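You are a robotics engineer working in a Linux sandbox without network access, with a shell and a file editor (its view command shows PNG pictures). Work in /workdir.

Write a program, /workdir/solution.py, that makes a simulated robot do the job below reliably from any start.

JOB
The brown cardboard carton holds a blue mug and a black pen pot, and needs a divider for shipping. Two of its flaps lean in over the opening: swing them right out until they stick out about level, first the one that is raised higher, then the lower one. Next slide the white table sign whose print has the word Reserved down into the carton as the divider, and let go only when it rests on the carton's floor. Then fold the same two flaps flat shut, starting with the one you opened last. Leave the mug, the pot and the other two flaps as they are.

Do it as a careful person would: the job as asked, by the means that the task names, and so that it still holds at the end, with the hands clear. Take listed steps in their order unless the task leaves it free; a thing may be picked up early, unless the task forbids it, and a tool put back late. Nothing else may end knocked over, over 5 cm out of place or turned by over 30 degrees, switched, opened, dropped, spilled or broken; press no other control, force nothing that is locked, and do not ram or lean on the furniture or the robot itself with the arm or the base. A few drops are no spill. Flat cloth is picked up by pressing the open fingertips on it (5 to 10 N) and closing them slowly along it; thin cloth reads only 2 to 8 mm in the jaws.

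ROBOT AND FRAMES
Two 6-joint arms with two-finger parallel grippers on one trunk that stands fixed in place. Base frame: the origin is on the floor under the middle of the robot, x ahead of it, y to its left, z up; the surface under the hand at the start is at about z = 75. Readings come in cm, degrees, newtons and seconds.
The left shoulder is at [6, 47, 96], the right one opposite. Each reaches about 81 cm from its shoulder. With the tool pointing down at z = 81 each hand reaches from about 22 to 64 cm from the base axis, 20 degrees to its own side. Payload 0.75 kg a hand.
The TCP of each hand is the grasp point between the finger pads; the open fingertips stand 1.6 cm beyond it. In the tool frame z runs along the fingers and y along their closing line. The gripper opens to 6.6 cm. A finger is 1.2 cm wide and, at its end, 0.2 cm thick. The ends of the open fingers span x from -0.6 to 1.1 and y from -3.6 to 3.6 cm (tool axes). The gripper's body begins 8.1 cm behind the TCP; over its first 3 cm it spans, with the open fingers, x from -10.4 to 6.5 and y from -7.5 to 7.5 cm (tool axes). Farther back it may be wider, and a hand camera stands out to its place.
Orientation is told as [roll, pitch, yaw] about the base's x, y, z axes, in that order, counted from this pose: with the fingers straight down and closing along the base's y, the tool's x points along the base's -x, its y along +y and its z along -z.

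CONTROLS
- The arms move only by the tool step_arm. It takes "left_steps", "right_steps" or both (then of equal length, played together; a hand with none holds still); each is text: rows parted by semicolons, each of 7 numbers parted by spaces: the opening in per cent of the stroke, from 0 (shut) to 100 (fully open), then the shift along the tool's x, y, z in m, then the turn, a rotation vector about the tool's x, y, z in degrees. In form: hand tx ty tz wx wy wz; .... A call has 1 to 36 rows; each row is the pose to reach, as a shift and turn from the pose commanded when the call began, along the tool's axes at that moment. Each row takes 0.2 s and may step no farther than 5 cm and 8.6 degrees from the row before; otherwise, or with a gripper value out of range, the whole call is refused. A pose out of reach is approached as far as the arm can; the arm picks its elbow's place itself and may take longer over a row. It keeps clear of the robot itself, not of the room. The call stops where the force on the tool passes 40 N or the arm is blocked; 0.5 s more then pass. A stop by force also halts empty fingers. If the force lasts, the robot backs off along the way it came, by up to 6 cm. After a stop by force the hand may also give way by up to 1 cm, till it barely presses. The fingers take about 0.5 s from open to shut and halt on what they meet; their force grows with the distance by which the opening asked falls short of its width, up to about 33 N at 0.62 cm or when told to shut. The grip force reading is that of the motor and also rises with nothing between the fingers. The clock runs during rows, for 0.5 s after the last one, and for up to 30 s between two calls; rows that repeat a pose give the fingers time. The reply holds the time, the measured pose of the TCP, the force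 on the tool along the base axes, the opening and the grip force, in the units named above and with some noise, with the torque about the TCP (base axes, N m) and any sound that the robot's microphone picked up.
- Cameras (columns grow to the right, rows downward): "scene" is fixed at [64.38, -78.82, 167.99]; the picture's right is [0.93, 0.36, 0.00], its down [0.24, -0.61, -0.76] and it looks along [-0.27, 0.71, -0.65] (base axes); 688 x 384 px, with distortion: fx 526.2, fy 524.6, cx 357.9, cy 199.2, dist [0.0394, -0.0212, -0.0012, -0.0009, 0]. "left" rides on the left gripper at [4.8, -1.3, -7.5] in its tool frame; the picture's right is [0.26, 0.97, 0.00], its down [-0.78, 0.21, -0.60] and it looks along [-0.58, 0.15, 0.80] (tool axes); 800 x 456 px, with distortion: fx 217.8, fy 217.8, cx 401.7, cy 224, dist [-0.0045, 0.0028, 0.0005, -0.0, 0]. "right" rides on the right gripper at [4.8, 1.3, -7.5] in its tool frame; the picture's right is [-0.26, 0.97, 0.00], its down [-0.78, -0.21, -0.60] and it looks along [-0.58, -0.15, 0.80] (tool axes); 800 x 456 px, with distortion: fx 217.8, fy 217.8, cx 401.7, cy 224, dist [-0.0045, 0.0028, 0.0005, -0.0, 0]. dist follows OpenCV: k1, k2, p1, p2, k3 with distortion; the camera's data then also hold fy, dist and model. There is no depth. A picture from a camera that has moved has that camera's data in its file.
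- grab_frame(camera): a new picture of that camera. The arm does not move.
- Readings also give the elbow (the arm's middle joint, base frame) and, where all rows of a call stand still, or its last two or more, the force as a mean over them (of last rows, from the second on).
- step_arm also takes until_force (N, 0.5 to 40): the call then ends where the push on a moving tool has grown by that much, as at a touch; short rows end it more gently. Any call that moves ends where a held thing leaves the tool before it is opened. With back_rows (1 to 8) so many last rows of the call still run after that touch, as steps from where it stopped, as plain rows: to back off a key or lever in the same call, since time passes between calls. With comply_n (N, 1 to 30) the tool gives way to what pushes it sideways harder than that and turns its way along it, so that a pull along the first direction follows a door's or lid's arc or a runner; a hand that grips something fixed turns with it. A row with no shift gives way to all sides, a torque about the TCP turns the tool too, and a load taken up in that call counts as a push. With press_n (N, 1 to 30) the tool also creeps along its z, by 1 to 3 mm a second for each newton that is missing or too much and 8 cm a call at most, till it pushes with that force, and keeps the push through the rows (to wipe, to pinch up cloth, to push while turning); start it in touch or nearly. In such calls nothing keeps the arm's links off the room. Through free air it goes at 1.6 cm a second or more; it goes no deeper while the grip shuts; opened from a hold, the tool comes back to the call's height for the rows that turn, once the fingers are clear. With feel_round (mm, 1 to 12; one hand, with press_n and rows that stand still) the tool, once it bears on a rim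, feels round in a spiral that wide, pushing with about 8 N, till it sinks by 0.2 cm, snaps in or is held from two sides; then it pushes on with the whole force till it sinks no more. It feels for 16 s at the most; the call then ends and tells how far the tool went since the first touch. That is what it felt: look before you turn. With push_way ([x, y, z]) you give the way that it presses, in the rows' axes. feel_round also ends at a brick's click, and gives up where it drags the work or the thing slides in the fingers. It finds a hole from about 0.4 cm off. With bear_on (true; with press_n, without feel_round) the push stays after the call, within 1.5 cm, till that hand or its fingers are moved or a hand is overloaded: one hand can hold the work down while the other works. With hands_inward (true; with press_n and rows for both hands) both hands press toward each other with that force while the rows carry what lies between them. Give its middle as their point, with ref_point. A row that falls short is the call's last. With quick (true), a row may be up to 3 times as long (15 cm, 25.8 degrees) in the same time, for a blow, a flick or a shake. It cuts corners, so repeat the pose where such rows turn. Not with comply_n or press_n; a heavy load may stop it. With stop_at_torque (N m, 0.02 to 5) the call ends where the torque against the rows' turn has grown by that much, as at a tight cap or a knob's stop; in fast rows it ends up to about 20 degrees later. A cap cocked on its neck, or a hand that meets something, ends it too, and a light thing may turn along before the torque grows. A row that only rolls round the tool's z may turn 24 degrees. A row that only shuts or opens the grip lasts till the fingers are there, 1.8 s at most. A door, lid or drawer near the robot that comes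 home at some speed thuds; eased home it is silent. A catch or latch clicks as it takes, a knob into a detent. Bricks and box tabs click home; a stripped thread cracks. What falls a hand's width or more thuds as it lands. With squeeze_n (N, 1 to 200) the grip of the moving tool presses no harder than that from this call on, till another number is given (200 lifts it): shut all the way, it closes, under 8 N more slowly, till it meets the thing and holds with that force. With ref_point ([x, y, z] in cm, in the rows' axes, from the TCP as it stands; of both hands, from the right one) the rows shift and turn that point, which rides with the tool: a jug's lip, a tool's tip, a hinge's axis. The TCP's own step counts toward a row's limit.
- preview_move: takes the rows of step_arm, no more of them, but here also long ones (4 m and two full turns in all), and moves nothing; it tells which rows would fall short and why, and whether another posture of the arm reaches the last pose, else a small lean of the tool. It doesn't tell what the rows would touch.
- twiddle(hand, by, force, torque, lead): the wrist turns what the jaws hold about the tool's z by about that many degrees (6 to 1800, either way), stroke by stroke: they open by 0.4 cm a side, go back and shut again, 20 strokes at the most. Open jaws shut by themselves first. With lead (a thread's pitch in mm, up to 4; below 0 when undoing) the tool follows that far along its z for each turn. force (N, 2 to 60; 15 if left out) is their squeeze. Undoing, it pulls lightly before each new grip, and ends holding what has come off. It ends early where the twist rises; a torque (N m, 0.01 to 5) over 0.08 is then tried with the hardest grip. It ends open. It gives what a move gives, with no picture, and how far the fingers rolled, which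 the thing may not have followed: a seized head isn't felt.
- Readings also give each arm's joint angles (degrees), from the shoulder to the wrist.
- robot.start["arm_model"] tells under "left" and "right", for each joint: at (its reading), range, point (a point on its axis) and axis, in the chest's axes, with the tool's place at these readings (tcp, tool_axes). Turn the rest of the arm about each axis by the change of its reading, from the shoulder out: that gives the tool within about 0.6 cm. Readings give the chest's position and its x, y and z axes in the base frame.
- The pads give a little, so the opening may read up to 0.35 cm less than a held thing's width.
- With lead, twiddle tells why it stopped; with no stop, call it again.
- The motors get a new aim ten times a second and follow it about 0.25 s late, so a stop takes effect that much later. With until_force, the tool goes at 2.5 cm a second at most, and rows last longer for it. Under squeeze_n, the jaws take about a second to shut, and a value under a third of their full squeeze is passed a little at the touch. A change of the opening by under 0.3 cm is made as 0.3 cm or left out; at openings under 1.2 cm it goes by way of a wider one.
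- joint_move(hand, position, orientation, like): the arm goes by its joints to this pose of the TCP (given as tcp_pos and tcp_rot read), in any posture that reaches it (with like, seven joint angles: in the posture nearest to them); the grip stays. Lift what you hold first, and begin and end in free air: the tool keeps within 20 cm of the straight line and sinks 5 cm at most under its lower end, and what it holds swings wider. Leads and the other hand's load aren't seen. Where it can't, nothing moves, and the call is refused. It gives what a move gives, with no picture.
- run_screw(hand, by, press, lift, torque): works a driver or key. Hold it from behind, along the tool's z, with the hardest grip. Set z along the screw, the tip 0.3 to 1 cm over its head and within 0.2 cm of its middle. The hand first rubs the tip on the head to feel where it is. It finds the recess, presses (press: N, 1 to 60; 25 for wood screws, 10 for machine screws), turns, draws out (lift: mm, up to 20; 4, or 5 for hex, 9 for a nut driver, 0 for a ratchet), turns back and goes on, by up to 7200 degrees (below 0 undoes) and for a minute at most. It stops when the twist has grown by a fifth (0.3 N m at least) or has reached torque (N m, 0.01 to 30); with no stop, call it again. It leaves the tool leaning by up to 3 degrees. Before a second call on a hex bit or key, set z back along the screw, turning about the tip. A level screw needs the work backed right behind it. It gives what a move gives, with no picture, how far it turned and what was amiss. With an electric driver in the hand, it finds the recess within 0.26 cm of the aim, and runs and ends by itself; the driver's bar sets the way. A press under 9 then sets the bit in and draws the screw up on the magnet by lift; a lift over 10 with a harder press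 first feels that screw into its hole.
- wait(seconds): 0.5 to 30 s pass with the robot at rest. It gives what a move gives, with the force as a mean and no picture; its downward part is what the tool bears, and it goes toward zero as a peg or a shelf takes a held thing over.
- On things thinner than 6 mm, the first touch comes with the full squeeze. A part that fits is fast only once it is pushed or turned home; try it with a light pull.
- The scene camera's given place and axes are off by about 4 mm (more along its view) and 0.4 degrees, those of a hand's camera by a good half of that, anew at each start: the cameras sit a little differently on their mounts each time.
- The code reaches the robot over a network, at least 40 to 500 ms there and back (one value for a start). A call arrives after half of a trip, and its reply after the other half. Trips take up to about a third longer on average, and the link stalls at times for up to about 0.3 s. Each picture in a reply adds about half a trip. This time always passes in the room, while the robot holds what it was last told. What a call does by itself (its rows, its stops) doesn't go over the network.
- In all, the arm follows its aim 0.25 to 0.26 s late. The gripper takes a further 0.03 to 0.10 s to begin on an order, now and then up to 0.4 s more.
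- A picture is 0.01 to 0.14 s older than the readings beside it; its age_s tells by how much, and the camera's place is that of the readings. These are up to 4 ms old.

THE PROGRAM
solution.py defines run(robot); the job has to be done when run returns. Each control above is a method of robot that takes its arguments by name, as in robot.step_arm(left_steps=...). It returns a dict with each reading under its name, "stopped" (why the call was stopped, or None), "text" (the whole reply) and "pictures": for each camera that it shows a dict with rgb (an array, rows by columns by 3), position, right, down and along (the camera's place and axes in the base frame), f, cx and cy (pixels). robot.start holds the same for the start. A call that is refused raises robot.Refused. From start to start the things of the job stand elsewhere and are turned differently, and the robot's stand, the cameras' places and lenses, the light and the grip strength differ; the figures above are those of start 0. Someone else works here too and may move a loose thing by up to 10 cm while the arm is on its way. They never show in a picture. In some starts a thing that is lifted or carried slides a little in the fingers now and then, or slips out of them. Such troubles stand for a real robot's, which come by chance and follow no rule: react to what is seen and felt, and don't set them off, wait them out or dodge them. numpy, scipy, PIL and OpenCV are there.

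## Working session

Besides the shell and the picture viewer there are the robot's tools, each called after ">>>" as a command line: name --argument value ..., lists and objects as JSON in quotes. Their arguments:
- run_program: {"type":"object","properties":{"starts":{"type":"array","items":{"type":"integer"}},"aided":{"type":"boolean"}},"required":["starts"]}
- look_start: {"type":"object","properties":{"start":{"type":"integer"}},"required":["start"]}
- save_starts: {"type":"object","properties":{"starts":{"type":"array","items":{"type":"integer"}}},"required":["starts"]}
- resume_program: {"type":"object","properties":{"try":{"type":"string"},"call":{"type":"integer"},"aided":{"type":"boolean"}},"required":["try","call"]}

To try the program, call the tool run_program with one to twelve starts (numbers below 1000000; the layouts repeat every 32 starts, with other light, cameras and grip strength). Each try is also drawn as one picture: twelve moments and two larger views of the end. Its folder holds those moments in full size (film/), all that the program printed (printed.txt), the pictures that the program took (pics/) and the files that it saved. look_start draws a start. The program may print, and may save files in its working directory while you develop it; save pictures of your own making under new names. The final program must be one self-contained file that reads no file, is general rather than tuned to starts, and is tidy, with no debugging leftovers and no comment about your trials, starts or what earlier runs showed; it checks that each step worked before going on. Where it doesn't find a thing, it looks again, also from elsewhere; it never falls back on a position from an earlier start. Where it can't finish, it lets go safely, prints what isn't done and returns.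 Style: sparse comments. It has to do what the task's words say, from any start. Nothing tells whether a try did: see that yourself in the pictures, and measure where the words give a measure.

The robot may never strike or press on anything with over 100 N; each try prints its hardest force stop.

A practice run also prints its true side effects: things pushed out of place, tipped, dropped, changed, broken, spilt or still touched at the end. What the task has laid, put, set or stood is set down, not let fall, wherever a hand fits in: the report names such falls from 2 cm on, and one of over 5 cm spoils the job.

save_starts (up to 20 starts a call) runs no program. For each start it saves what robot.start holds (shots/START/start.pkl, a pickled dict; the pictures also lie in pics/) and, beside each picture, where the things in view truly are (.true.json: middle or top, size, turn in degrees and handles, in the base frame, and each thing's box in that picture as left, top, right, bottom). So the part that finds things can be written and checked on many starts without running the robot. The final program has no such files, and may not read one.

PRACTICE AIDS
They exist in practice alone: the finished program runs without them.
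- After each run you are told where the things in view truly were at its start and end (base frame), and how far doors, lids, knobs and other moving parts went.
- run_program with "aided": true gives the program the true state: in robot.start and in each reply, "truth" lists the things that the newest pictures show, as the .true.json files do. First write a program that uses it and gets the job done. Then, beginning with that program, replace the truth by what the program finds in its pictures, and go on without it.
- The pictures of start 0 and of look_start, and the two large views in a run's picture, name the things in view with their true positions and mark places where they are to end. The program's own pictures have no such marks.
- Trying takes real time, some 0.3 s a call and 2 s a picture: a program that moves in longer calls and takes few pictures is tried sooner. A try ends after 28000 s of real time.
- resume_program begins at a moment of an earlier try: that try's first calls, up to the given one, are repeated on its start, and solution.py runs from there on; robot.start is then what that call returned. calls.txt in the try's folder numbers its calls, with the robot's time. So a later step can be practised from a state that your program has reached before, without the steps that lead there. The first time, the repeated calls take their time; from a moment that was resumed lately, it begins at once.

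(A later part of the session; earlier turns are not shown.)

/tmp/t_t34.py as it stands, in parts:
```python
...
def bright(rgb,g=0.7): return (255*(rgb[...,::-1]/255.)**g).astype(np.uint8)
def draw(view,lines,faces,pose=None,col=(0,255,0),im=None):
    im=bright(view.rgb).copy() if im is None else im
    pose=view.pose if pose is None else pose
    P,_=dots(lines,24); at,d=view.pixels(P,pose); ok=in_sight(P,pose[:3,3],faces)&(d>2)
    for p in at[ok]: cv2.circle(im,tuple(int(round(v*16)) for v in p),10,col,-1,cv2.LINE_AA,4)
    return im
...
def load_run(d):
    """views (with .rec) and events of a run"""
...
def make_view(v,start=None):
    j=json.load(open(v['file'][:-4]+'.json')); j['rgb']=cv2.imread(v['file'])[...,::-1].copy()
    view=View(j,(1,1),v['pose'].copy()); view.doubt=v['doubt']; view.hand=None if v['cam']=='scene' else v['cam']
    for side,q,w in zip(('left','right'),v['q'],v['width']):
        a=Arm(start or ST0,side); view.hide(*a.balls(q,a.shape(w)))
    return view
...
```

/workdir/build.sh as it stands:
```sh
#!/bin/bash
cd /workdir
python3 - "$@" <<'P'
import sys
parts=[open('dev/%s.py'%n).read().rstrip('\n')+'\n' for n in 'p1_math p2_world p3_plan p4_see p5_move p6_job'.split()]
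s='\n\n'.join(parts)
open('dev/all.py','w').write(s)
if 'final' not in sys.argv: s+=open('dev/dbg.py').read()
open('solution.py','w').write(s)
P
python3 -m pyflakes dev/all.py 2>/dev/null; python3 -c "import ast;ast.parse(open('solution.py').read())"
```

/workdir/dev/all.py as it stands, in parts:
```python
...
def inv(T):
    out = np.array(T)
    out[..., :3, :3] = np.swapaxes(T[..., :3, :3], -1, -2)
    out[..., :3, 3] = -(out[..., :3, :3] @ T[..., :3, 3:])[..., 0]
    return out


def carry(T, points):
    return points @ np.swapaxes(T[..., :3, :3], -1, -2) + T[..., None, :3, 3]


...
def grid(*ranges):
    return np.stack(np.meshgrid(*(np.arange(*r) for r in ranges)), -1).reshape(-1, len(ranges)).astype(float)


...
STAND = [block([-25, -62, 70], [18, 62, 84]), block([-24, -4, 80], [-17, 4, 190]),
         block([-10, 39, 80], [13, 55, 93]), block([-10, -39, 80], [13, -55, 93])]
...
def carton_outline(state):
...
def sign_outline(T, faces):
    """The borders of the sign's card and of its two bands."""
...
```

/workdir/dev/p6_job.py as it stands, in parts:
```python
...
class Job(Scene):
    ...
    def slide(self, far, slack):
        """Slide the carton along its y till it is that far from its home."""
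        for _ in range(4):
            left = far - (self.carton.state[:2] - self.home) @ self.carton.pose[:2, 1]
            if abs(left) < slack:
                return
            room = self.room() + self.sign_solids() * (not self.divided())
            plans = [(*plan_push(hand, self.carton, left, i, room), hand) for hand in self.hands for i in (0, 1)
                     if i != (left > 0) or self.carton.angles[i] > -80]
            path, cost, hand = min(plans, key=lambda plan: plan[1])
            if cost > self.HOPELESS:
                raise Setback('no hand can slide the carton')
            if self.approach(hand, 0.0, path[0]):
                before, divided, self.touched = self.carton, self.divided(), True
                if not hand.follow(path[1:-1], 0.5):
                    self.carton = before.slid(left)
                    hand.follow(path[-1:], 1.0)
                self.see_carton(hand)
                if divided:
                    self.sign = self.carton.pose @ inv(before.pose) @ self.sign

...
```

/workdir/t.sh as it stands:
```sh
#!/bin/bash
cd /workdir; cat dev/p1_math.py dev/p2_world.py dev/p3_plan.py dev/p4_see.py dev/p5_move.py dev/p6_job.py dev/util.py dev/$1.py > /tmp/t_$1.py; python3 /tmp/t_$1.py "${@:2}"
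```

```bash
cd /workdir && sed -n 176,181p runs/011_start8/calls.txt | tr '\n' ';'; sed -n 120,125p runs/011_start3/calls.txt | tr '\n' ';'; grep "plan_swing\|edge_aside\|word_m" runs/011_start{3,8,13}/log.txt | cut -c10-; sed -i 's/if not hand.follow(path\[1:-1\], 0.5):/if not hand.follow(path[1:-1], 0.15):/' dev/p6_job.py; ./build.sh
```

```text
176 428.5 s grab_frame;177 428.7 s grab_frame;178 434.6 s step_arm;179 440.0 s step_arm;180 441.2 s step_arm;181 445.1 s step_arm;120 334.5 s grab_frame;121 334.9 s grab_frame;122 344.1 s step_arm;123 350.2 s step_arm;124 351.8 s step_arm;125 355.8 s step_arm;start3/log.txt:        word_match 0.58
start3/log.txt:        plan_swing cost 0.3 left finger 1 to 65
start3/log.txt:        plan_swing cost 0.3 right finger 1 to 65
start3/log.txt:        plan_swing cost 1.4 right finger 0 to 95
start3/log.txt:        plan_swing cost 0.3 right finger 1 to 95
start3/log.txt:        word_match 0.62
start3/log.txt:        edge_aside -0.30 0.26
start3/log.txt:        edge_aside -0.10 0.38
start3/log.txt:        plan_swing cost 1.0 right finger 0 to -92
start3/log.txt:        plan_swing cost 0.4 left finger 1 to -92
start8/log.txt:        word_match 0.60
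start8/log.txt:        plan_swing cost 0.8 left finger 0 to 65
start8/log.txt:        plan_swing cost 0.7 right finger 0 to 65
start8/log.txt:        plan_swing cost 0.1 right finger 0 to 95
start8/log.txt:        edge_aside 0.80 0.28
start8/log.txt:        edge_aside 0.00 0.14
start8/log.txt:        word_match 0.66
start8/log.txt:        plan_swing cost 0.2 right finger 0 to 95
start8/log.txt:        word_match 0.68
start8/log.txt:        edge_aside 0.40 0.23
start8/log.txt:        edge_aside -0.30 0.40
start8/log.txt:        edge_aside -0.20 0.43
start8/log.txt:        plan_swing cost 0.4 right finger 1 to -92
start8/log.txt:        plan_swing cost 0.5 left finger 1 to -92
start13/log.txt:        word_match 0.61
start13/log.txt:        plan_swing cost 0.7 right finger 0 to 65
start13/log.txt:        plan_swing cost 0.8 left finger 0 to 65
start13/log.txt:        plan_swing cost 0.1 right finger 0 to 95
start13/log.txt:        plan_swing cost 0.1 right finger 0 to 95
start13/log.txt:        word_match 0.59
start13/log.txt:        edge_aside 0.30 0.32
start13/log.txt:        edge_aside 0.10 0.26
start13/log.txt:        edge_aside 0.60 0.28
start13/log.txt:        plan_swing cost 3.6 left finger 1 to 3
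start13/log.txt:        plan_swing cost 0.0 right finger 0 to -92
start13/log.txt:        plan_swing cost 0.9 right finger 0 to -92
```

>>> run_program --starts '[10,11,17,24,25,9]' --aided true

```text
start 10: the program ran to its end; ended at 530 s after 209 calls; force stops 0; side effects: none; picture: runs/014_start10/film.png
truly, at the start (base frame, cm): carton near flap middle [59.4, -3.8, 94.0], turned to -35.1 degrees (shut -90.0, open 104.0); carton far flap middle [50.2, -20.1, 91.9], turned to -60.2 degrees (shut -90.0, open 72.0); table sign middle [29.0, 19.8, 80.4], turned 96.0 degrees; carton wall flap middle [41.6, -5.6, 96.6], turned to 3.0 degrees (shut -90.0, open 3.0); open carton middle [54.3, -12.8, 82.0], turned 150.0 degrees
truly, at the end (base frame, cm): carton near flap middle [56.5, -5.6, 88.5], turned to -90.0 degrees (shut -90.0, open 104.0); carton far flap middle [50.3, -19.2, 88.5], turned to -90.0 degrees (shut -90.0, open 72.0); table sign middle [53.4, -13.9, 80.8], turned 67.0 degrees; place card middle [25.0, -51.0, 75.1], turned -85.0 degrees
truly, parts that move: carton near flap turns from -90 (shut) to 104 (open) degrees: -35.1 at the start, -90 to 97.6 on the way, -90 at the end; carton far flap turns from -90 (shut) to 72 (open) degrees: -60.2 at the start, -90 to 97.8 on the way, -90 at the end; carton wall flap turns from -90 (shut) to 3 (open) degrees: 3 at the start, 3 to 3.1 on the way, 3 at the end; carton room flap turns from -90 (shut) to 128 (open) degrees: 128.2 at the start, 128.2 to 129.3 on the way, 129.3 at the end; right cable flap turns from 0 (shut) to 100 (open) degrees: -0 at the start, -0 to -0 on the way, -0 at the end; left latch of the clear box turns from 0 (shut) to 158 (open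) degrees: 158 at the start, 158 to 158 on the way, 158 at the end; back leaf of the table 8 card turns from 0 (shut) to 180 (open) degrees: -0 at the start, -0 to -0 on the way, -0 at the end
slide | f0>76 | f0>96 | f1>98 | pick | hand_over | set_down | !! 156 step_arm ['heard: thud'] | f1>-88 | f0>-32 | !! 188 step_arm ['heard: thud'] | f0>-89 | slide | 209 calls 530 s

start 11: the program ran to its end; ended at 552 s after 196 calls; force stops 0; side effects: none; picture: runs/014_start11/film.png
truly, at the start (base frame, cm): carton near flap middle [63.9, -17.3, 94.0], turned to -35.1 degrees (shut -90.0, open 104.0); carton far flap middle [45.3, -19.8, 91.9], turned to -60.2 degrees (shut -90.0, open 72.0); table sign middle [33.8, 23.5, 80.4], turned 73.0 degrees; carton wall flap middle [51.7, -4.3, 96.6], turned to 3.0 degrees (shut -90.0, open 3.0); carton room flap middle [56.1, -37.7, 85.0], turned to 128.2 degrees (shut -90.0, open 128.0); mug middle [53.1, -28.4, 80.1], turned -172.0 degrees; open carton middle [53.6, -18.7, 82.0], turned 98.0 degrees; pen pot middle [52.3, -9.3, 80.3], turned 98.0 degrees; place card middle [30.0, -48.3, 75.1], turned -85.0 degrees; back leaf of the table 9 card middle [30.0, -48.3, 75.0], turned to -0.0 degrees (shut 0.0, open 180.0)
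truly, at the end (base frame, cm): carton near flap middle [60.4, -16.3, 88.5], turned to -90.0 degrees (shut -90.0, open 104.0); carton far flap middle [45.6, -19.1, 88.5], turned to -90.0 degrees (shut -90.0, open 72.0); table sign middle [51.8, -17.4, 80.8], turned 12.0 degrees; place card middle [30.0, -48.3, 75.1], turned -85.0 degrees
truly, parts that move: carton near flap turns from -90 (shut) to 104 (open) degrees: -35.1 at the start, -90 to 98.2 on the way, -90 at the end; carton far flap turns from -90 (shut) to 72 (open) degrees: -60.2 at the start, -90 to 97 on the way, -90 at the end; carton wall flap turns from -90 (shut) to 3 (open) degrees: 3 at the start, 3 to 3.1 on the way, 3.1 at the end; carton room flap turns from -90 (shut) to 128 (open) degrees: 128.2 at the start, 128.2 to 129.4 on the way, 129.4 at the end; back leaf of the table 9 card turns from 0 (shut) to 180 (open) degrees: -0 at the start, -0 to -0 on the way, -0 at the end; right cable flap turns from 0 (shut) to 100 (open) degrees: -0 at the start, -0 to -0 on the way, -0 at the end
slide | f0>97 | f1>98 | pick | hand_over | set_down | !! 137 step_arm ['heard: thud'] | f1>-90 | f0>39 | f0>-90 | slide | 196 calls 552 s

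start 17: the program ran to its end; ended at 358 s after 150 calls; force stops 0; side effects: none; picture: runs/014_start17/film.png
truly, at the start (base frame, cm): carton near flap middle [61.7, -34.5, 94.0], turned to -35.1 degrees (shut -90.0, open 104.0); carton far flap middle [43.1, -32.1, 91.9], turned to -60.2 degrees (shut -90.0, open 72.0); table sign middle [43.4, 11.4, 80.4], turned -150.0 degrees; carton room flap middle [48.9, -52.2, 85.0], turned to 128.2 degrees (shut -90.0, open 128.0); carton wall flap middle [53.3, -18.8, 96.6], turned to 3.0 degrees (shut -90.0, open 3.0); open carton middle [51.4, -33.2, 82.0], turned 83.0 degrees; place card middle [30.0, -65.9, 75.1], turned -85.0 degrees; pen pot middle [52.6, -23.8, 80.3], turned 83.0 degrees
truly, at the end (base frame, cm): carton near flap middle [61.7, -34.5, 94.0], turned to -35.1 degrees (shut -90.0, open 104.0); carton far flap middle [43.1, -32.1, 91.9], turned to -60.2 degrees (shut -90.0, open 72.0); table sign middle [43.4, 11.4, 80.4], turned -150.0 degrees; carton room flap middle [48.9, -52.2, 85.0], turned to 128.2 degrees (shut -90.0, open 128.0)
truly, parts that move: carton near flap turns from -90 (shut) to 104 (open) degrees: -35.1 at the start, -35.1 to -35.1 on the way, -35.1 at the end; carton far flap turns from -90 (shut) to 72 (open) degrees: -60.2 at the start, -60.2 to -60.2 on the way, -60.2 at the end; carton room flap turns from -90 (shut) to 128 (open) degrees: 128.2 at the start, 128.2 to 128.2 on the way, 128.2 at the end; carton wall flap turns from -90 (shut) to 3 (open) degrees: 3 at the start, 3 to 3 on the way, 3 at the end
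Setback: the left camera does not show the carton. | Setback: the left camera does not show the carton. | Setback: the left camera does not show the carton. | Setback: the left camera does not show the carton. | Setback: the left camera does not show the carton. | Setback: the left camera does not show the carton. | Not done (it went wrong again and again): finding the things, opening the flaps, standing the sign in the carton, shutting the flaps, sliding the carton back. | 150 calls 358 s

start 24: the program ran to its end; ended at 830 s after 327 calls; force stops 1, the hardest at 68 N; side effects: carton was pushed out of place; picture: runs/014_start24/film.png
truly, at the start (base frame, cm): carton near flap middle [59.2, -38.6, 94.0], turned to -35.1 degrees (shut -90.0, open 104.0); carton far flap middle [40.4, -38.5, 91.9], turned to -60.2 degrees (shut -90.0, open 72.0); table sign middle [35.4, 14.7, 80.4], turned 179.0 degrees; carton wall flap middle [48.9, -24.0, 96.6], turned to 3.0 degrees (shut -90.0, open 3.0); open carton middle [48.8, -38.5, 82.0], turned 90.0 degrees; carton room flap middle [48.7, -57.7, 85.0], turned to 128.2 degrees (shut -90.0, open 128.0); wet wipes pack middle [74.3, -40.5, 92.6]
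truly, at the end (base frame, cm): carton near flap middle [62.9, -31.7, 91.8], turned to 61.0 degrees (shut -90.0, open 104.0); carton far flap middle [35.8, -37.7, 88.5], turned to -90.0 degrees (shut -90.0, open 72.0); table sign middle [43.4, -35.7, 80.8], turned -167.0 degrees; carton wall flap middle [40.0, -21.8, 96.6], turned to 3.8 degrees (shut -90.0, open 3.0); carton room flap middle [47.3, -54.6, 84.7], turned to 131.6 degrees (shut -90.0, open 128.0); open carton middle [43.2, -36.1, 82.0], turned 103.0 degrees
truly, parts that move: carton near flap turns from -90 (shut) to 104 (open) degrees: -35.1 at the start, -35.3 to 81.4 on the way, 61 at the end; carton far flap turns from -90 (shut) to 72 (open) degrees: -60.2 at the start, -90 to 97.3 on the way, -90 at the end; carton wall flap turns from -90 (shut) to 3 (open) degrees: 3 at the start, 3 to 3.8 on the way, 3.8 at the end; carton room flap turns from -90 (shut) to 128 (open) degrees: 128.2 at the start, 128.2 to 131.6 on the way, 131.6 at the end; left cable flap turns from 0 (shut) to 100 (open) degrees: -0 at the start, -0 to -0 on the way, -0 at the end; ink pad lid turns from 0 (shut) to 178 (open) degrees: 178 at the start, 178 to 178 on the way, 178 at the end; back leaf of the table 8 card turns from 0 (shut) to 180 (open) degrees: -0 at the start, -0 to -0 on the way, -0 at the end
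t at 68 N'] | !! 296 step_arm ['stops so far: 1, the hardest at 68 N'] | !! 297 step_arm ['stops so far: 1, the hardest at 68 N'] | !! 298 step_arm ['stops so far: 1, the hardest at 68 N'] | !! 299 step_arm ['stops so far: 1, the hardest at 68 N'] | !! 300 step_arm ['stops so far: 1, the hardest at 68 N'] | !! 302 step_arm ['stops so far: 1, the hardest at 68 N'] | !! 303 step_arm ['stops so far: 1, the hardest at 68 N'] | f1>-89 | f0>65 | Setback: no hand gets at the flap. | !! 306 step_arm ['stops so far: 1, the hardest at 68 N'] | !! 307 step_arm ['stops so far: 1, the hardest at 68 N'] | f0>64 | Setback: no hand gets at the flap. | !! 310 step_arm ['stops so far: 1, the hardest at 68 N'] | !! 311 step_arm ['stops so far: 1, the hardest at 68 N'] | f0>64 | Setback: no hand gets at the flap. | !! 314 step_arm ['stops so far: 1, the hardest at 68 N'] | !! 315 step_arm ['stops so far: 1, the hardest at 68 N'] | f0>64 | Setback: no hand gets at the flap. | !! 318 step_arm ['stops so far: 1, the hardest at 68 N'] | !! 319 step_arm ['stops so far: 1, the hardest at 68 N'] | f0>64 | Setback: no hand gets at the flap. | !! 322 step_arm ['stops so far: 1, the hardest at 68 N'] | !! 323 step_arm ['stops so far: 1, the hardest at 68 N'] | f0>64 | Setback: no hand gets at the flap. | Not done (it went wrong again and again): shutting the flaps, sliding the carton back. | !! 326 step_arm ['stops so far: 1, the hardest at 68 N'] | !! 327 step_arm ['stops so far: 1, the hardest at 68 N'] | 327 calls 830 s

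start 25: the program ran to its end; ended at 317 s after 136 calls; force stops 0; side effects: none; picture: runs/014_start25/film.png
truly, at the start (base frame, cm): carton near flap middle [34.3, -1.7, 94.0], turned to -35.1 degrees (shut -90.0, open 104.0); carton far flap middle [52.9, 0.6, 91.9], turned to -60.2 degrees (shut -90.0, open 72.0); table sign middle [43.2, 38.0, 80.4], turned 79.0 degrees; carton wall flap middle [46.4, -14.8, 96.6], turned to 3.0 degrees (shut -90.0, open 3.0); carton room flap middle [42.3, 18.6, 85.0], turned to 128.2 degrees (shut -90.0, open 128.0); mug middle [45.2, 9.2, 80.1], turned 7.0 degrees; open carton middle [44.6, -0.4, 82.0], turned -83.0 degrees
truly, at the end (base frame, cm): carton near flap middle [37.1, -1.4, 88.5], turned to -90.0 degrees (shut -90.0, open 104.0); carton far flap middle [52.0, 0.5, 88.5], turned to -90.0 degrees (shut -90.0, open 72.0); table sign middle [46.2, -0.5, 80.8], turned 10.0 degrees; place card middle [35.0, -41.4, 75.1], turned -85.0 degrees; place card middle [35.0, -58.4, 75.1], turned -92.0 degrees; rubber stamp middle [43.0, -57.0, 78.9], turned -90.0 degrees
truly, parts that move: carton near flap turns from -90 (shut) to 104 (open) degrees: -35.1 at the start, -90 to 98.3 on the way, -90 at the end; carton far flap turns from -90 (shut) to 72 (open) degrees: -60.2 at the start, -90 to 95.1 on the way, -90 at the end; carton wall flap turns from -90 (shut) to 3 (open) degrees: 3 at the start, 3 to 3.1 on the way, 3.1 at the end; carton room flap turns from -90 (shut) to 128 (open) degrees: 128.2 at the start, 128.2 to 128.9 on the way, 128.9 at the end
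f0>98 | f1>96 | pick | set_down | f1>-90 | f0>-90 | slide | 136 calls 317 s

start 9: the program ran to its end; ended at 421 s after 138 calls; force stops 0; side effects: none; picture: runs/014_start9/film.png
truly, at the start (base frame, cm): carton near flap middle [48.1, -0.1, 94.0], turned to -35.1 degrees (shut -90.0, open 104.0); carton far flap middle [35.4, -13.9, 91.9], turned to -60.2 degrees (shut -90.0, open 72.0); table sign middle [44.9, 21.3, 80.4], turned -161.0 degrees; carton wall flap middle [30.4, 2.2, 96.6], turned to 3.0 degrees (shut -90.0, open 3.0); carton room flap middle [55.2, -20.7, 85.0], turned to 128.2 degrees (shut -90.0, open 128.0); mug middle [46.9, -15.5, 80.1], turned -133.0 degrees; open carton middle [41.1, -7.7, 82.0], turned 137.0 degrees; pen pot middle [34.1, -1.3, 80.3], turned 137.0 degrees; place card middle [30.0, -45.2, 75.1], turned -85.0 degrees
truly, at the end (base frame, cm): carton near flap middle [55.3, 7.7, 87.2], turned to 100.9 degrees (shut -90.0, open 104.0); carton far flap middle [26.8, -23.2, 87.6], turned to 97.7 degrees (shut -90.0, open 72.0); table sign middle [44.9, 21.3, 80.4], turned -161.0 degrees; carton top [41.1, -7.7, 75.4], turned 137.0 degrees; place card middle [30.0, -45.2, 75.1], turned -85.0 degrees; place card middle [30.0, -62.2, 75.1], turned -92.0 degrees
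truly, parts that move: carton near flap turns from -90 (shut) to 104 (open) degrees: -35.1 at the start, -35.1 to 100.9 on the way, 100.9 at the end; carton far flap turns from -90 (shut) to 72 (open) degrees: -60.2 at the start, -60.4 to 97.7 on the way, 97.7 at the end; carton wall flap turns from -90 (shut) to 3 (open) degrees: 3 at the start, 3 to 3 on the way, 3 at the end; carton room flap turns from -90 (shut) to 128 (open) degrees: 128.2 at the start, 128.2 to 128.4 on the way, 128.4 at the end
f0>100 | f1>97 | pick | Setback: the sign is not under the hand. | pick | Setback: the sign is not under the hand. | pick | Setback: the sign is not under the hand. | pick | Setback: the sign is not under the hand. | pick | Setback: the sign is not under the hand. | pick | Setback: the sign is not under the hand. | Not done (it went wrong again and again): standing the sign in the carton, shutting the flaps, sliding the carton back. | 138 calls 421 s
```

```bash
cd /workdir && grep -v "stops so far: 1, the hardest at 68 N'\]$" runs/014_start24/log.txt | grep -v "see_carton\|fit_sign\|track_c\|place_costs" | cut -c1-175 | head -60; grep "edge_aside\|take" runs/014_start9/log.txt | cut -c1-170; grep -m3 "" runs/014_start17/log.txt; ./t.sh t34 014_start17 2>&1 | tail -1
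```

```text
   5    8s find_carton()  C [ 48.  -38.3  89.3 -35.9 -58.7   2.9 128.6] dC [-0.8  0.2 -0.3] true [-35.1, -60.2, 3.0] [5s]
  28   68s calibrate()  C [ 48.2 -38.6  90.  -36.2 -58.7   2.8 128.5] dC [-0.6 -0.1  0.4] true [-35.1, -60.2, 3.0] [0s]
     offsets [array([ 0. , -0.3, -0.4,  0.1,  2.6, -0.4]), array([ 0.7,  0.1,  0.2, -1.5, -1.1, -3.7])] scene [ 1.3  0.2 -0.2 -0.  -0.6 -0.4] 7
  28   68s find_desk()  C [ 48.2 -38.6  90.  -36.2 -58.7   2.8 128.5] dC [-0.6 -0.1  0.4] true [-35.1, -60.2, 3.0] [1s]
     desk [ 76.  -41.1]
        word_match 0.64
  32   81s inspect_sign(1,)  C [ 48.2 -38.6  90.  -36.2 -58.7   2.8 128.5] dC [-0.6 -0.1  0.4] true [-35.1, -60.2, 3.0] [13s]
  32   81s find_sign()  C [ 48.2 -38.6  90.  -36.2 -58.7   2.8 128.5] dC [-0.6 -0.1  0.4] true [-35.1, -60.2, 3.0] [22s]
        plan_swing cost 1.9 right finger -1 to 65
        plan_swing cost 3.5 right finger -1 to 65
        room_needed 7.5
        plan_push cost 806.7 left far 7.5 flap 0
        plan_push cost 306.4 left far 7.5 flap 1
        plan_push cost 23.7 right far 7.5 flap 0
        plan_push cost 1.7 right far 7.5 flap 1
  44  116s slide(8, 1)  C [ 40.5 -38.5  92.3 -35.9 -59.8   2.7 127.8] dC [-0.4 -0.2  0.3] true [-35.3, -61.4, 3.0] dS [-0.5  0.2 -0. ] yaw 0 tilt 0/0 [51s]
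        plan_swing cost 0.1 right finger 0 to 95
  71  178s stroke(0, 95)  C [ 40.8 -39.8  95.9  76.3 -61.4   2.5 127.6] dC [ 0.  -0.2  0.7] true [76.2, -61.5, 3.0] dS [-0.5  0.2 -0. ] yaw 0 tilt 0/0 [92s]
        plan_swing cost 0.0 right finger 0 to 95
  95  229s stroke(0, 95)  C [ 40.7 -39.7  95.6  77.4 -62.6   2.2 128.4] dC [-0.1 -0.1  0.4] true [76.0, -61.6, 3.0] dS [-0.5  0.2 -0. ] yaw 0 tilt 0/0 [71s]
        plan_swing cost 0.0 right finger 0 to 95
 119  279s stroke(0, 95)  C [ 40.6 -39.7  95.7  77.5 -62.5   2.6 128. ] dC [-0.1 -0.2  0.7] true [76.0, -61.6, 3.0] dS [-0.5  0.2 -0. ] yaw 0 tilt 0/0 [65s]
        plan_swing cost 0.0 right finger 0 to 95
 143  330s stroke(0, 95)  C [ 40.6 -39.6  95.3  77.3 -62.6   2.7 127.9] dC [-0.2 -0.3  0.7] true [76.0, -61.7, 3.0] dS [-0.5  0.2 -0. ] yaw 0 tilt 0/0 [68s]
        plan_swing cost 0.0 right finger 0 to 95
 168  385s stroke(0, 95)  C [ 40.7 -39.6  95.3  75.5 -61.6   2.9 126.9] dC [-0.  -0.2  0.9] true [76.3, -61.7, 3.0] dS [-0.5  0.2 -0. ] yaw 0 tilt 0/0 [70s]
        plan_swing cost 0.5 right finger 0 to 95
!! 175 step_arm ['stops so far: 1, the hardest at 68 N', 'stopped in row 3 (right hand): the force on the tool passed its limit at 68 N (the readings are from after t
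 194  455s stroke(1, 95)  C [ 40.8 -39.5  95.5  75.7  77.2   2.6 126.7] dC [-0.3 -0.2  0.8] true [74.3, 77.7, 3.1] dS [-0.5  0.2 -0. ] yaw 0 tilt 0/0 [94s]
        plan_swing cost 0.0 right finger 0 to 95
 220  517s stroke(1, 95)  C [ 41.7 -37.5  99.6  69.2  81.7   2.6 126.4] dC [-0.3 -0.1  0.9] true [66.8, 82.7, 3.1] dS [-0.5  0.2 -0. ] yaw 0 tilt 0/0 [77s]
        plan_swing cost 0.0 right finger 0 to 95
 237  553s stroke(1, 95)  C [ 43.5 -35.9 102.8  69.2  95.4   3.3 129.3] dC [0.3 0.2 0.2] true [61.0, 95.6, 3.6] dS [-0.5  0.2 -0. ] yaw 0 tilt 0/0 [51s]
        word_match 0.60
 241  566s inspect_sign(0,)  C [ 43.5 -35.9 102.8  69.2  95.4   3.3 129.3] dC [0.3 0.2 0.2] true [61.0, 95.6, 3.6] [18s]
 241  566s see_sign()  C [ 43.5 -35.9 102.8  69.2  95.4   3.3 129.3] dC [0.3 0.2 0.2] true [61.0, 95.6, 3.6] dS [-0.2  0.3 -0. ] yaw 0 tilt 0/0 [18s]
        edge_aside -0.60 0.30
 249  586s take()  C [ 43.5 -35.9 102.8  69.2  95.4   3.3 129.3] dC [0.3 0.2 0.2] true [61.4, 95.7, 3.6] dS [-0.2  0.8 -0. ] yaw -1 tilt 0/0 [17s]
 252  589s pick()  C [ 43.5 -35.9 102.8  69.2  95.4   3.3 129.3] dC [0.3 0.2 0.2] true [61.0, 95.7, 3.7] dS [0.1 0.2 2.2] yaw 0 tilt 1/0 [33s]
        plan_handover [ 29.8   1.1  80.1   0.   -0.  -89.8] cost 0.2
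 257  603s see_held()  C [ 43.5 -35.9 102.8  69.2  95.4   3.3 129.3] dC [0.3 0.2 0.2] true [61.3, 95.7, 3.7] dS [-0.7 -0.2  0.4] yaw -0 tilt 2/1 [14s]
        edge_aside 1.00 0.21
 264  622s take()  C [ 43.5 -35.9 102.8  69.2  95.4   3.3 129.3] dC [0.3 0.2 0.2] true [61.2, 95.8, 3.7] dS [-0.9 -0.1  0.5] yaw -0 tilt 2/1 [30s]
 266  625s hand_over()  C [ 43.5 -35.9 102.8  69.2  95.4   3.3 129.3] dC [0.3 0.2 0.2] true [61.3, 95.8, 3.7] dS [-0.1 -0.   0.7] yaw 1 tilt 2/2 [62s]
 270  634s see_held()  C [ 43.5 -35.9 102.8  69.2  95.4   3.3 129.3] dC [0.3 0.2 0.2] true [61.0, 95.8, 3.7] dS [-0.4  0.1  0.2] yaw 1 tilt 4/2 [16s]
        edge_aside 0.10 0.44
 289  671s set_down()  C [ 43.5 -35.9 102.8  69.2  95.4   3.3 129.3] dC [0.3 0.2 0.2] true [61.2, 96.0, 3.8] dS [ 0.1 -0.2 -0.4] yaw -0 tilt 0/0 [41s]
        plan_swing cost 1.1 right finger 1 to -92
 305  710s stroke(1, -92)  C [ 43.6 -36.  102.7  65.4 -89.1   2.1 130. ] dC [0.4 0.1 0.2] true [61.0, -90.0, 3.8] dS [ 0.1 -0.2 -0.4] yaw -0 tilt 0/0 [53s]
        plan_swing cost 43.5 right finger 0 to -92
 305  710s stroke(0, -92) raised C [ 43.6 -36.  102.7  65.4 -89.1   2.1 130. ] dC [0.4 0.1 0.2] true [61.0, -90.0, 3.8] dS [ 0.1 -0.2 -0.4] yaw -0 tilt 0/0 [16s]
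Setback: no hand gets at the flap.
 309  736s recover()  C [ 43.2 -36.  102.8  64.1 -90.3   2.  131.2] dC [0.  0.1 0.2] true [61.0, -90.0, 3.8] dS [ 0.1 -0.2 -0.4] yaw -0 tilt 0/0 [21s]
        plan_swing cost 45.2 right finger 0 to -66
 309  736s stroke(0, -92) raised C [ 43.2 -36.  102.8  64.1 -90.3   2.  131.2] dC [0.  0.1 0.2] true [61.0, -90.0, 3.8] dS [ 0.1 -0.2 -0.4] yaw -0 tilt 0/0 [16s]
Setback: no hand gets at the flap.
 313  755s recover()  C [ 43.2 -36.  102.7  63.9 -90.4   2.2 131.5] dC [0.  0.1 0.2] true [61.0, -90.0, 3.8] dS [ 0.1 -0.2 -0.4] yaw -0 tilt 0/0 [16s]
        plan_swing cost 47.3 right finger 1 to -92
 313  755s stroke(0, -92) raised C [ 43.2 -36.  102.7  63.9 -90.4   2.2 131.5] dC [0.  0.1 0.2] true [61.0, -90.0, 3.8] dS [ 0.1 -0.2 -0.4] yaw -0 tilt 0/0 [16s]
Setback: no hand gets at the flap.
        edge_aside -1.00 -0.01
  73  218s take() raised C [ 41.1  -7.2 137.2 102.6  97.2   2.3 127.6] dC [ 0.   0.5 -0. ] true [100.9, 97.7, 3.0] dS [ 0.1 -0.5 -0. ] yaw -1 tilt 0/0 [12s]
        edge_aside 3.00 0.02
  86  259s take() raised C [ 41.1  -7.1 137.1 102.4  96.5   2.2 127.5] dC [ 0.   0.6 -0.2] true [100.9, 97.7, 3.0] dS [ 0.1 -0.1 -0. ] yaw -0 tilt 0/0 [9s]
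        edge_aside 2.90 0.02
  98  295s take() raised C [ 41.   -7.3 137.  101.1  95.7   2.1 127.3] dC [-0.1  0.4 -0.3] true [100.9, 97.7, 3.0] dS [ 0.1 -0.  -0. ] yaw -0 tilt 0/0 [9s]
        edge_aside 3.00 0.02
 111  336s take() raised C [ 40.9  -7.3 137.1 100.9  94.9   2.1 127.2] dC [-0.2  0.4 -0.2] true [100.9, 97.7, 3.0] dS [-0.  -0.1 -0. ] yaw -0 tilt 0/0 [9s]
        edge_aside 3.00 0.02
 125  377s take() raised C [ 40.9  -7.3 137.  100.7  94.8   2.2 127.4] dC [-0.2  0.4 -0.2] true [100.9, 97.7, 3.0] dS [-0.2 -0.1 -0. ] yaw -0 tilt 0/0 [11s]
        edge_aside 3.00 0.03
 137  414s take() raised C [ 40.9  -7.3 137.1 100.7  95.    2.1 127.3] dC [-0.2  0.4 -0.2] true [100.9, 97.7, 3.0] dS [ 0.6  0.1 -0. ] yaw 0 tilt 0/0 [8s]
   5    9s find_carton()  C [ 51.5 -32.6 262.7 -74.2 -35.   -0.7 130.7] dC [   0.1    0.6 -179.9] true [-35.1, -60.2, 3.0] [5s]
Setback: the left camera does not show the carton.
  27   66s recover()  C [ 51.5 -32.6 262.7 -74.2 -35.   -0.7 130.7] dC [   0.1    0.6 -179.9] true [-35.1, -60.2, 3.0] [0s]
IndexError: list index out of range
```

View /workdir/runs/014_start24/film.png

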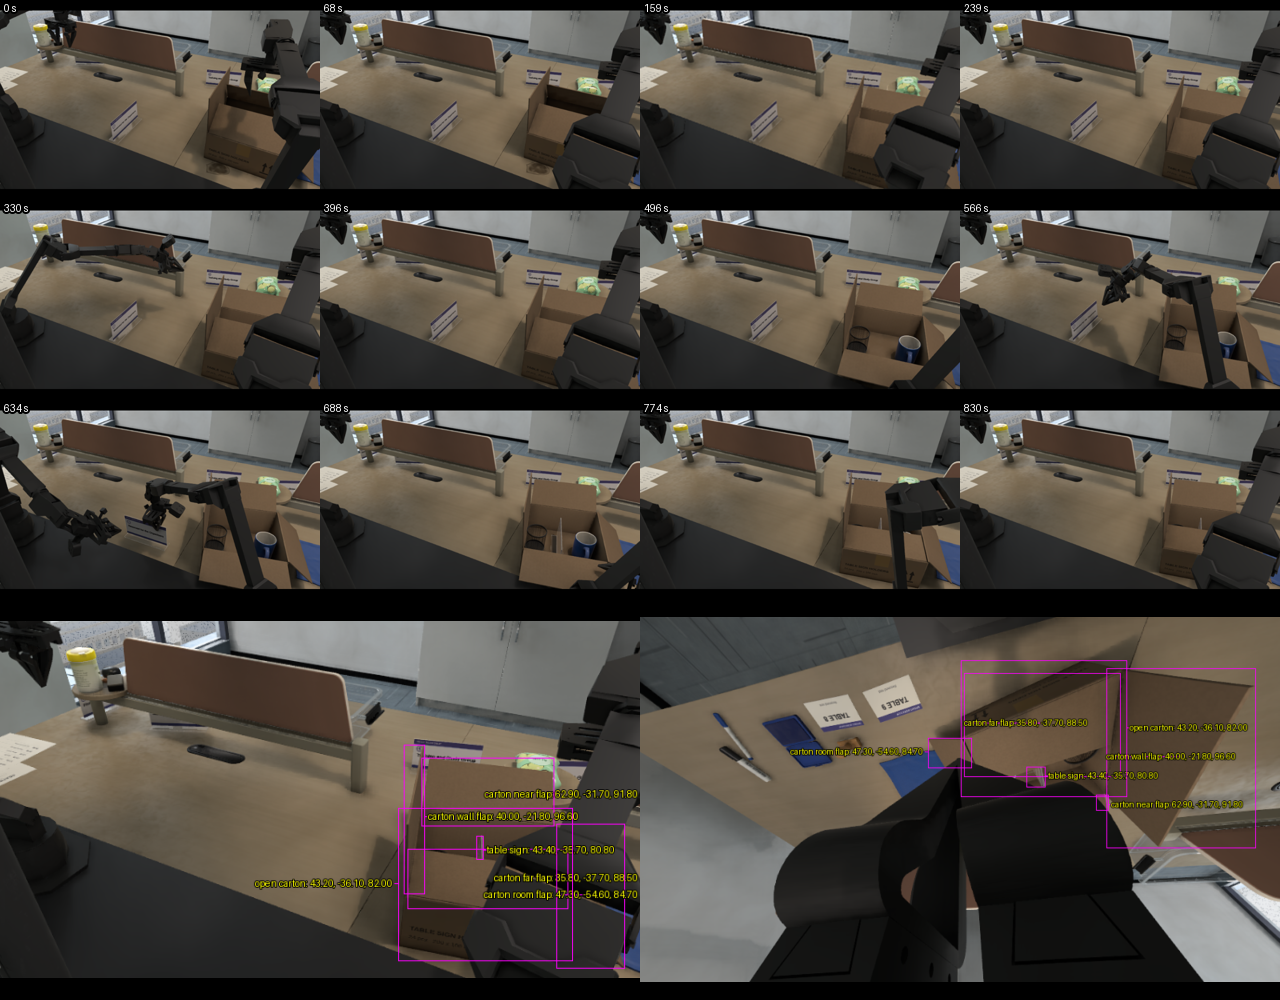

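```bash
cd /workdir && sed -n 168,179p runs/014_start24/calls.txt | tr '\n' ';'; grep "^!! 175" runs/014_start24/log.txt; cat > dev/t35.py <<'E'
ims=[]
for d,ns in eval(sys.argv[1]):
    V,E=load_run(d)
    for v in V:
        if v['n'] in ns:
            view=make_view(v); im=bright(view.rgb).copy()
            if v['carton'] is not None:
                l,_,f=carton_outline(v['carton']); draw(view,l,f,im=im)
            if v['sign'] is not None:
                l,_,f=sign_outline(v['sign'],[]); draw(view,l,[],col=(0,255,255),im=im)
            if len(sys.argv)>2:
                for T,h,_ in STAND:
                    c=carry(inv(T),grid((-1,2,2),(-1,2,2),(-1,2,2))*h).astype(float)
                    draw(view,np.array([[a,b] for a in c for b in c if (np.abs(a-b)>1e-3).sum()==1]),[],col=(0,0,255),im=im)
            cv2.putText(im,'%s %d %s'%(d,v['n'],v['cam']),(5,20),0,0.7,(0,255,255),2)
            ims.append(cv2.resize(im,(800,456),interpolation=cv2.INTER_AREA))
while len(ims)%2: ims.append(0*ims[0])
cv2.imwrite('/tmp/m.png',np.vstack([np.hstack(ims[k:k+2]) for k in range(0,len(ims),2)]))
E
./t.sh t35 "[('014_start9',[73]),('014_start17',[5,6,9]),('014_start24',[219,220,193,192,218,215,216,212,213])]" s
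```

```text
168 384.9 s grab_frame;169 395.7 s step_arm;170 395.8 s grab_frame;171 402.5 s step_arm;172 402.6 s grab_frame;173 402.8 s grab_frame;174 410.8 s step_arm;175 411.8 s step_arm;176 412.6 s step_arm;177 413.4 s joint_move;178 418.4 s step_arm;179 419.6 s step_arm;!! 175 step_arm ['stops so far: 1, the hardest at 68 N', 'stopped in row 3 (right hand): the force on the tool passed its limit at 68 N (the readings are from after t
```

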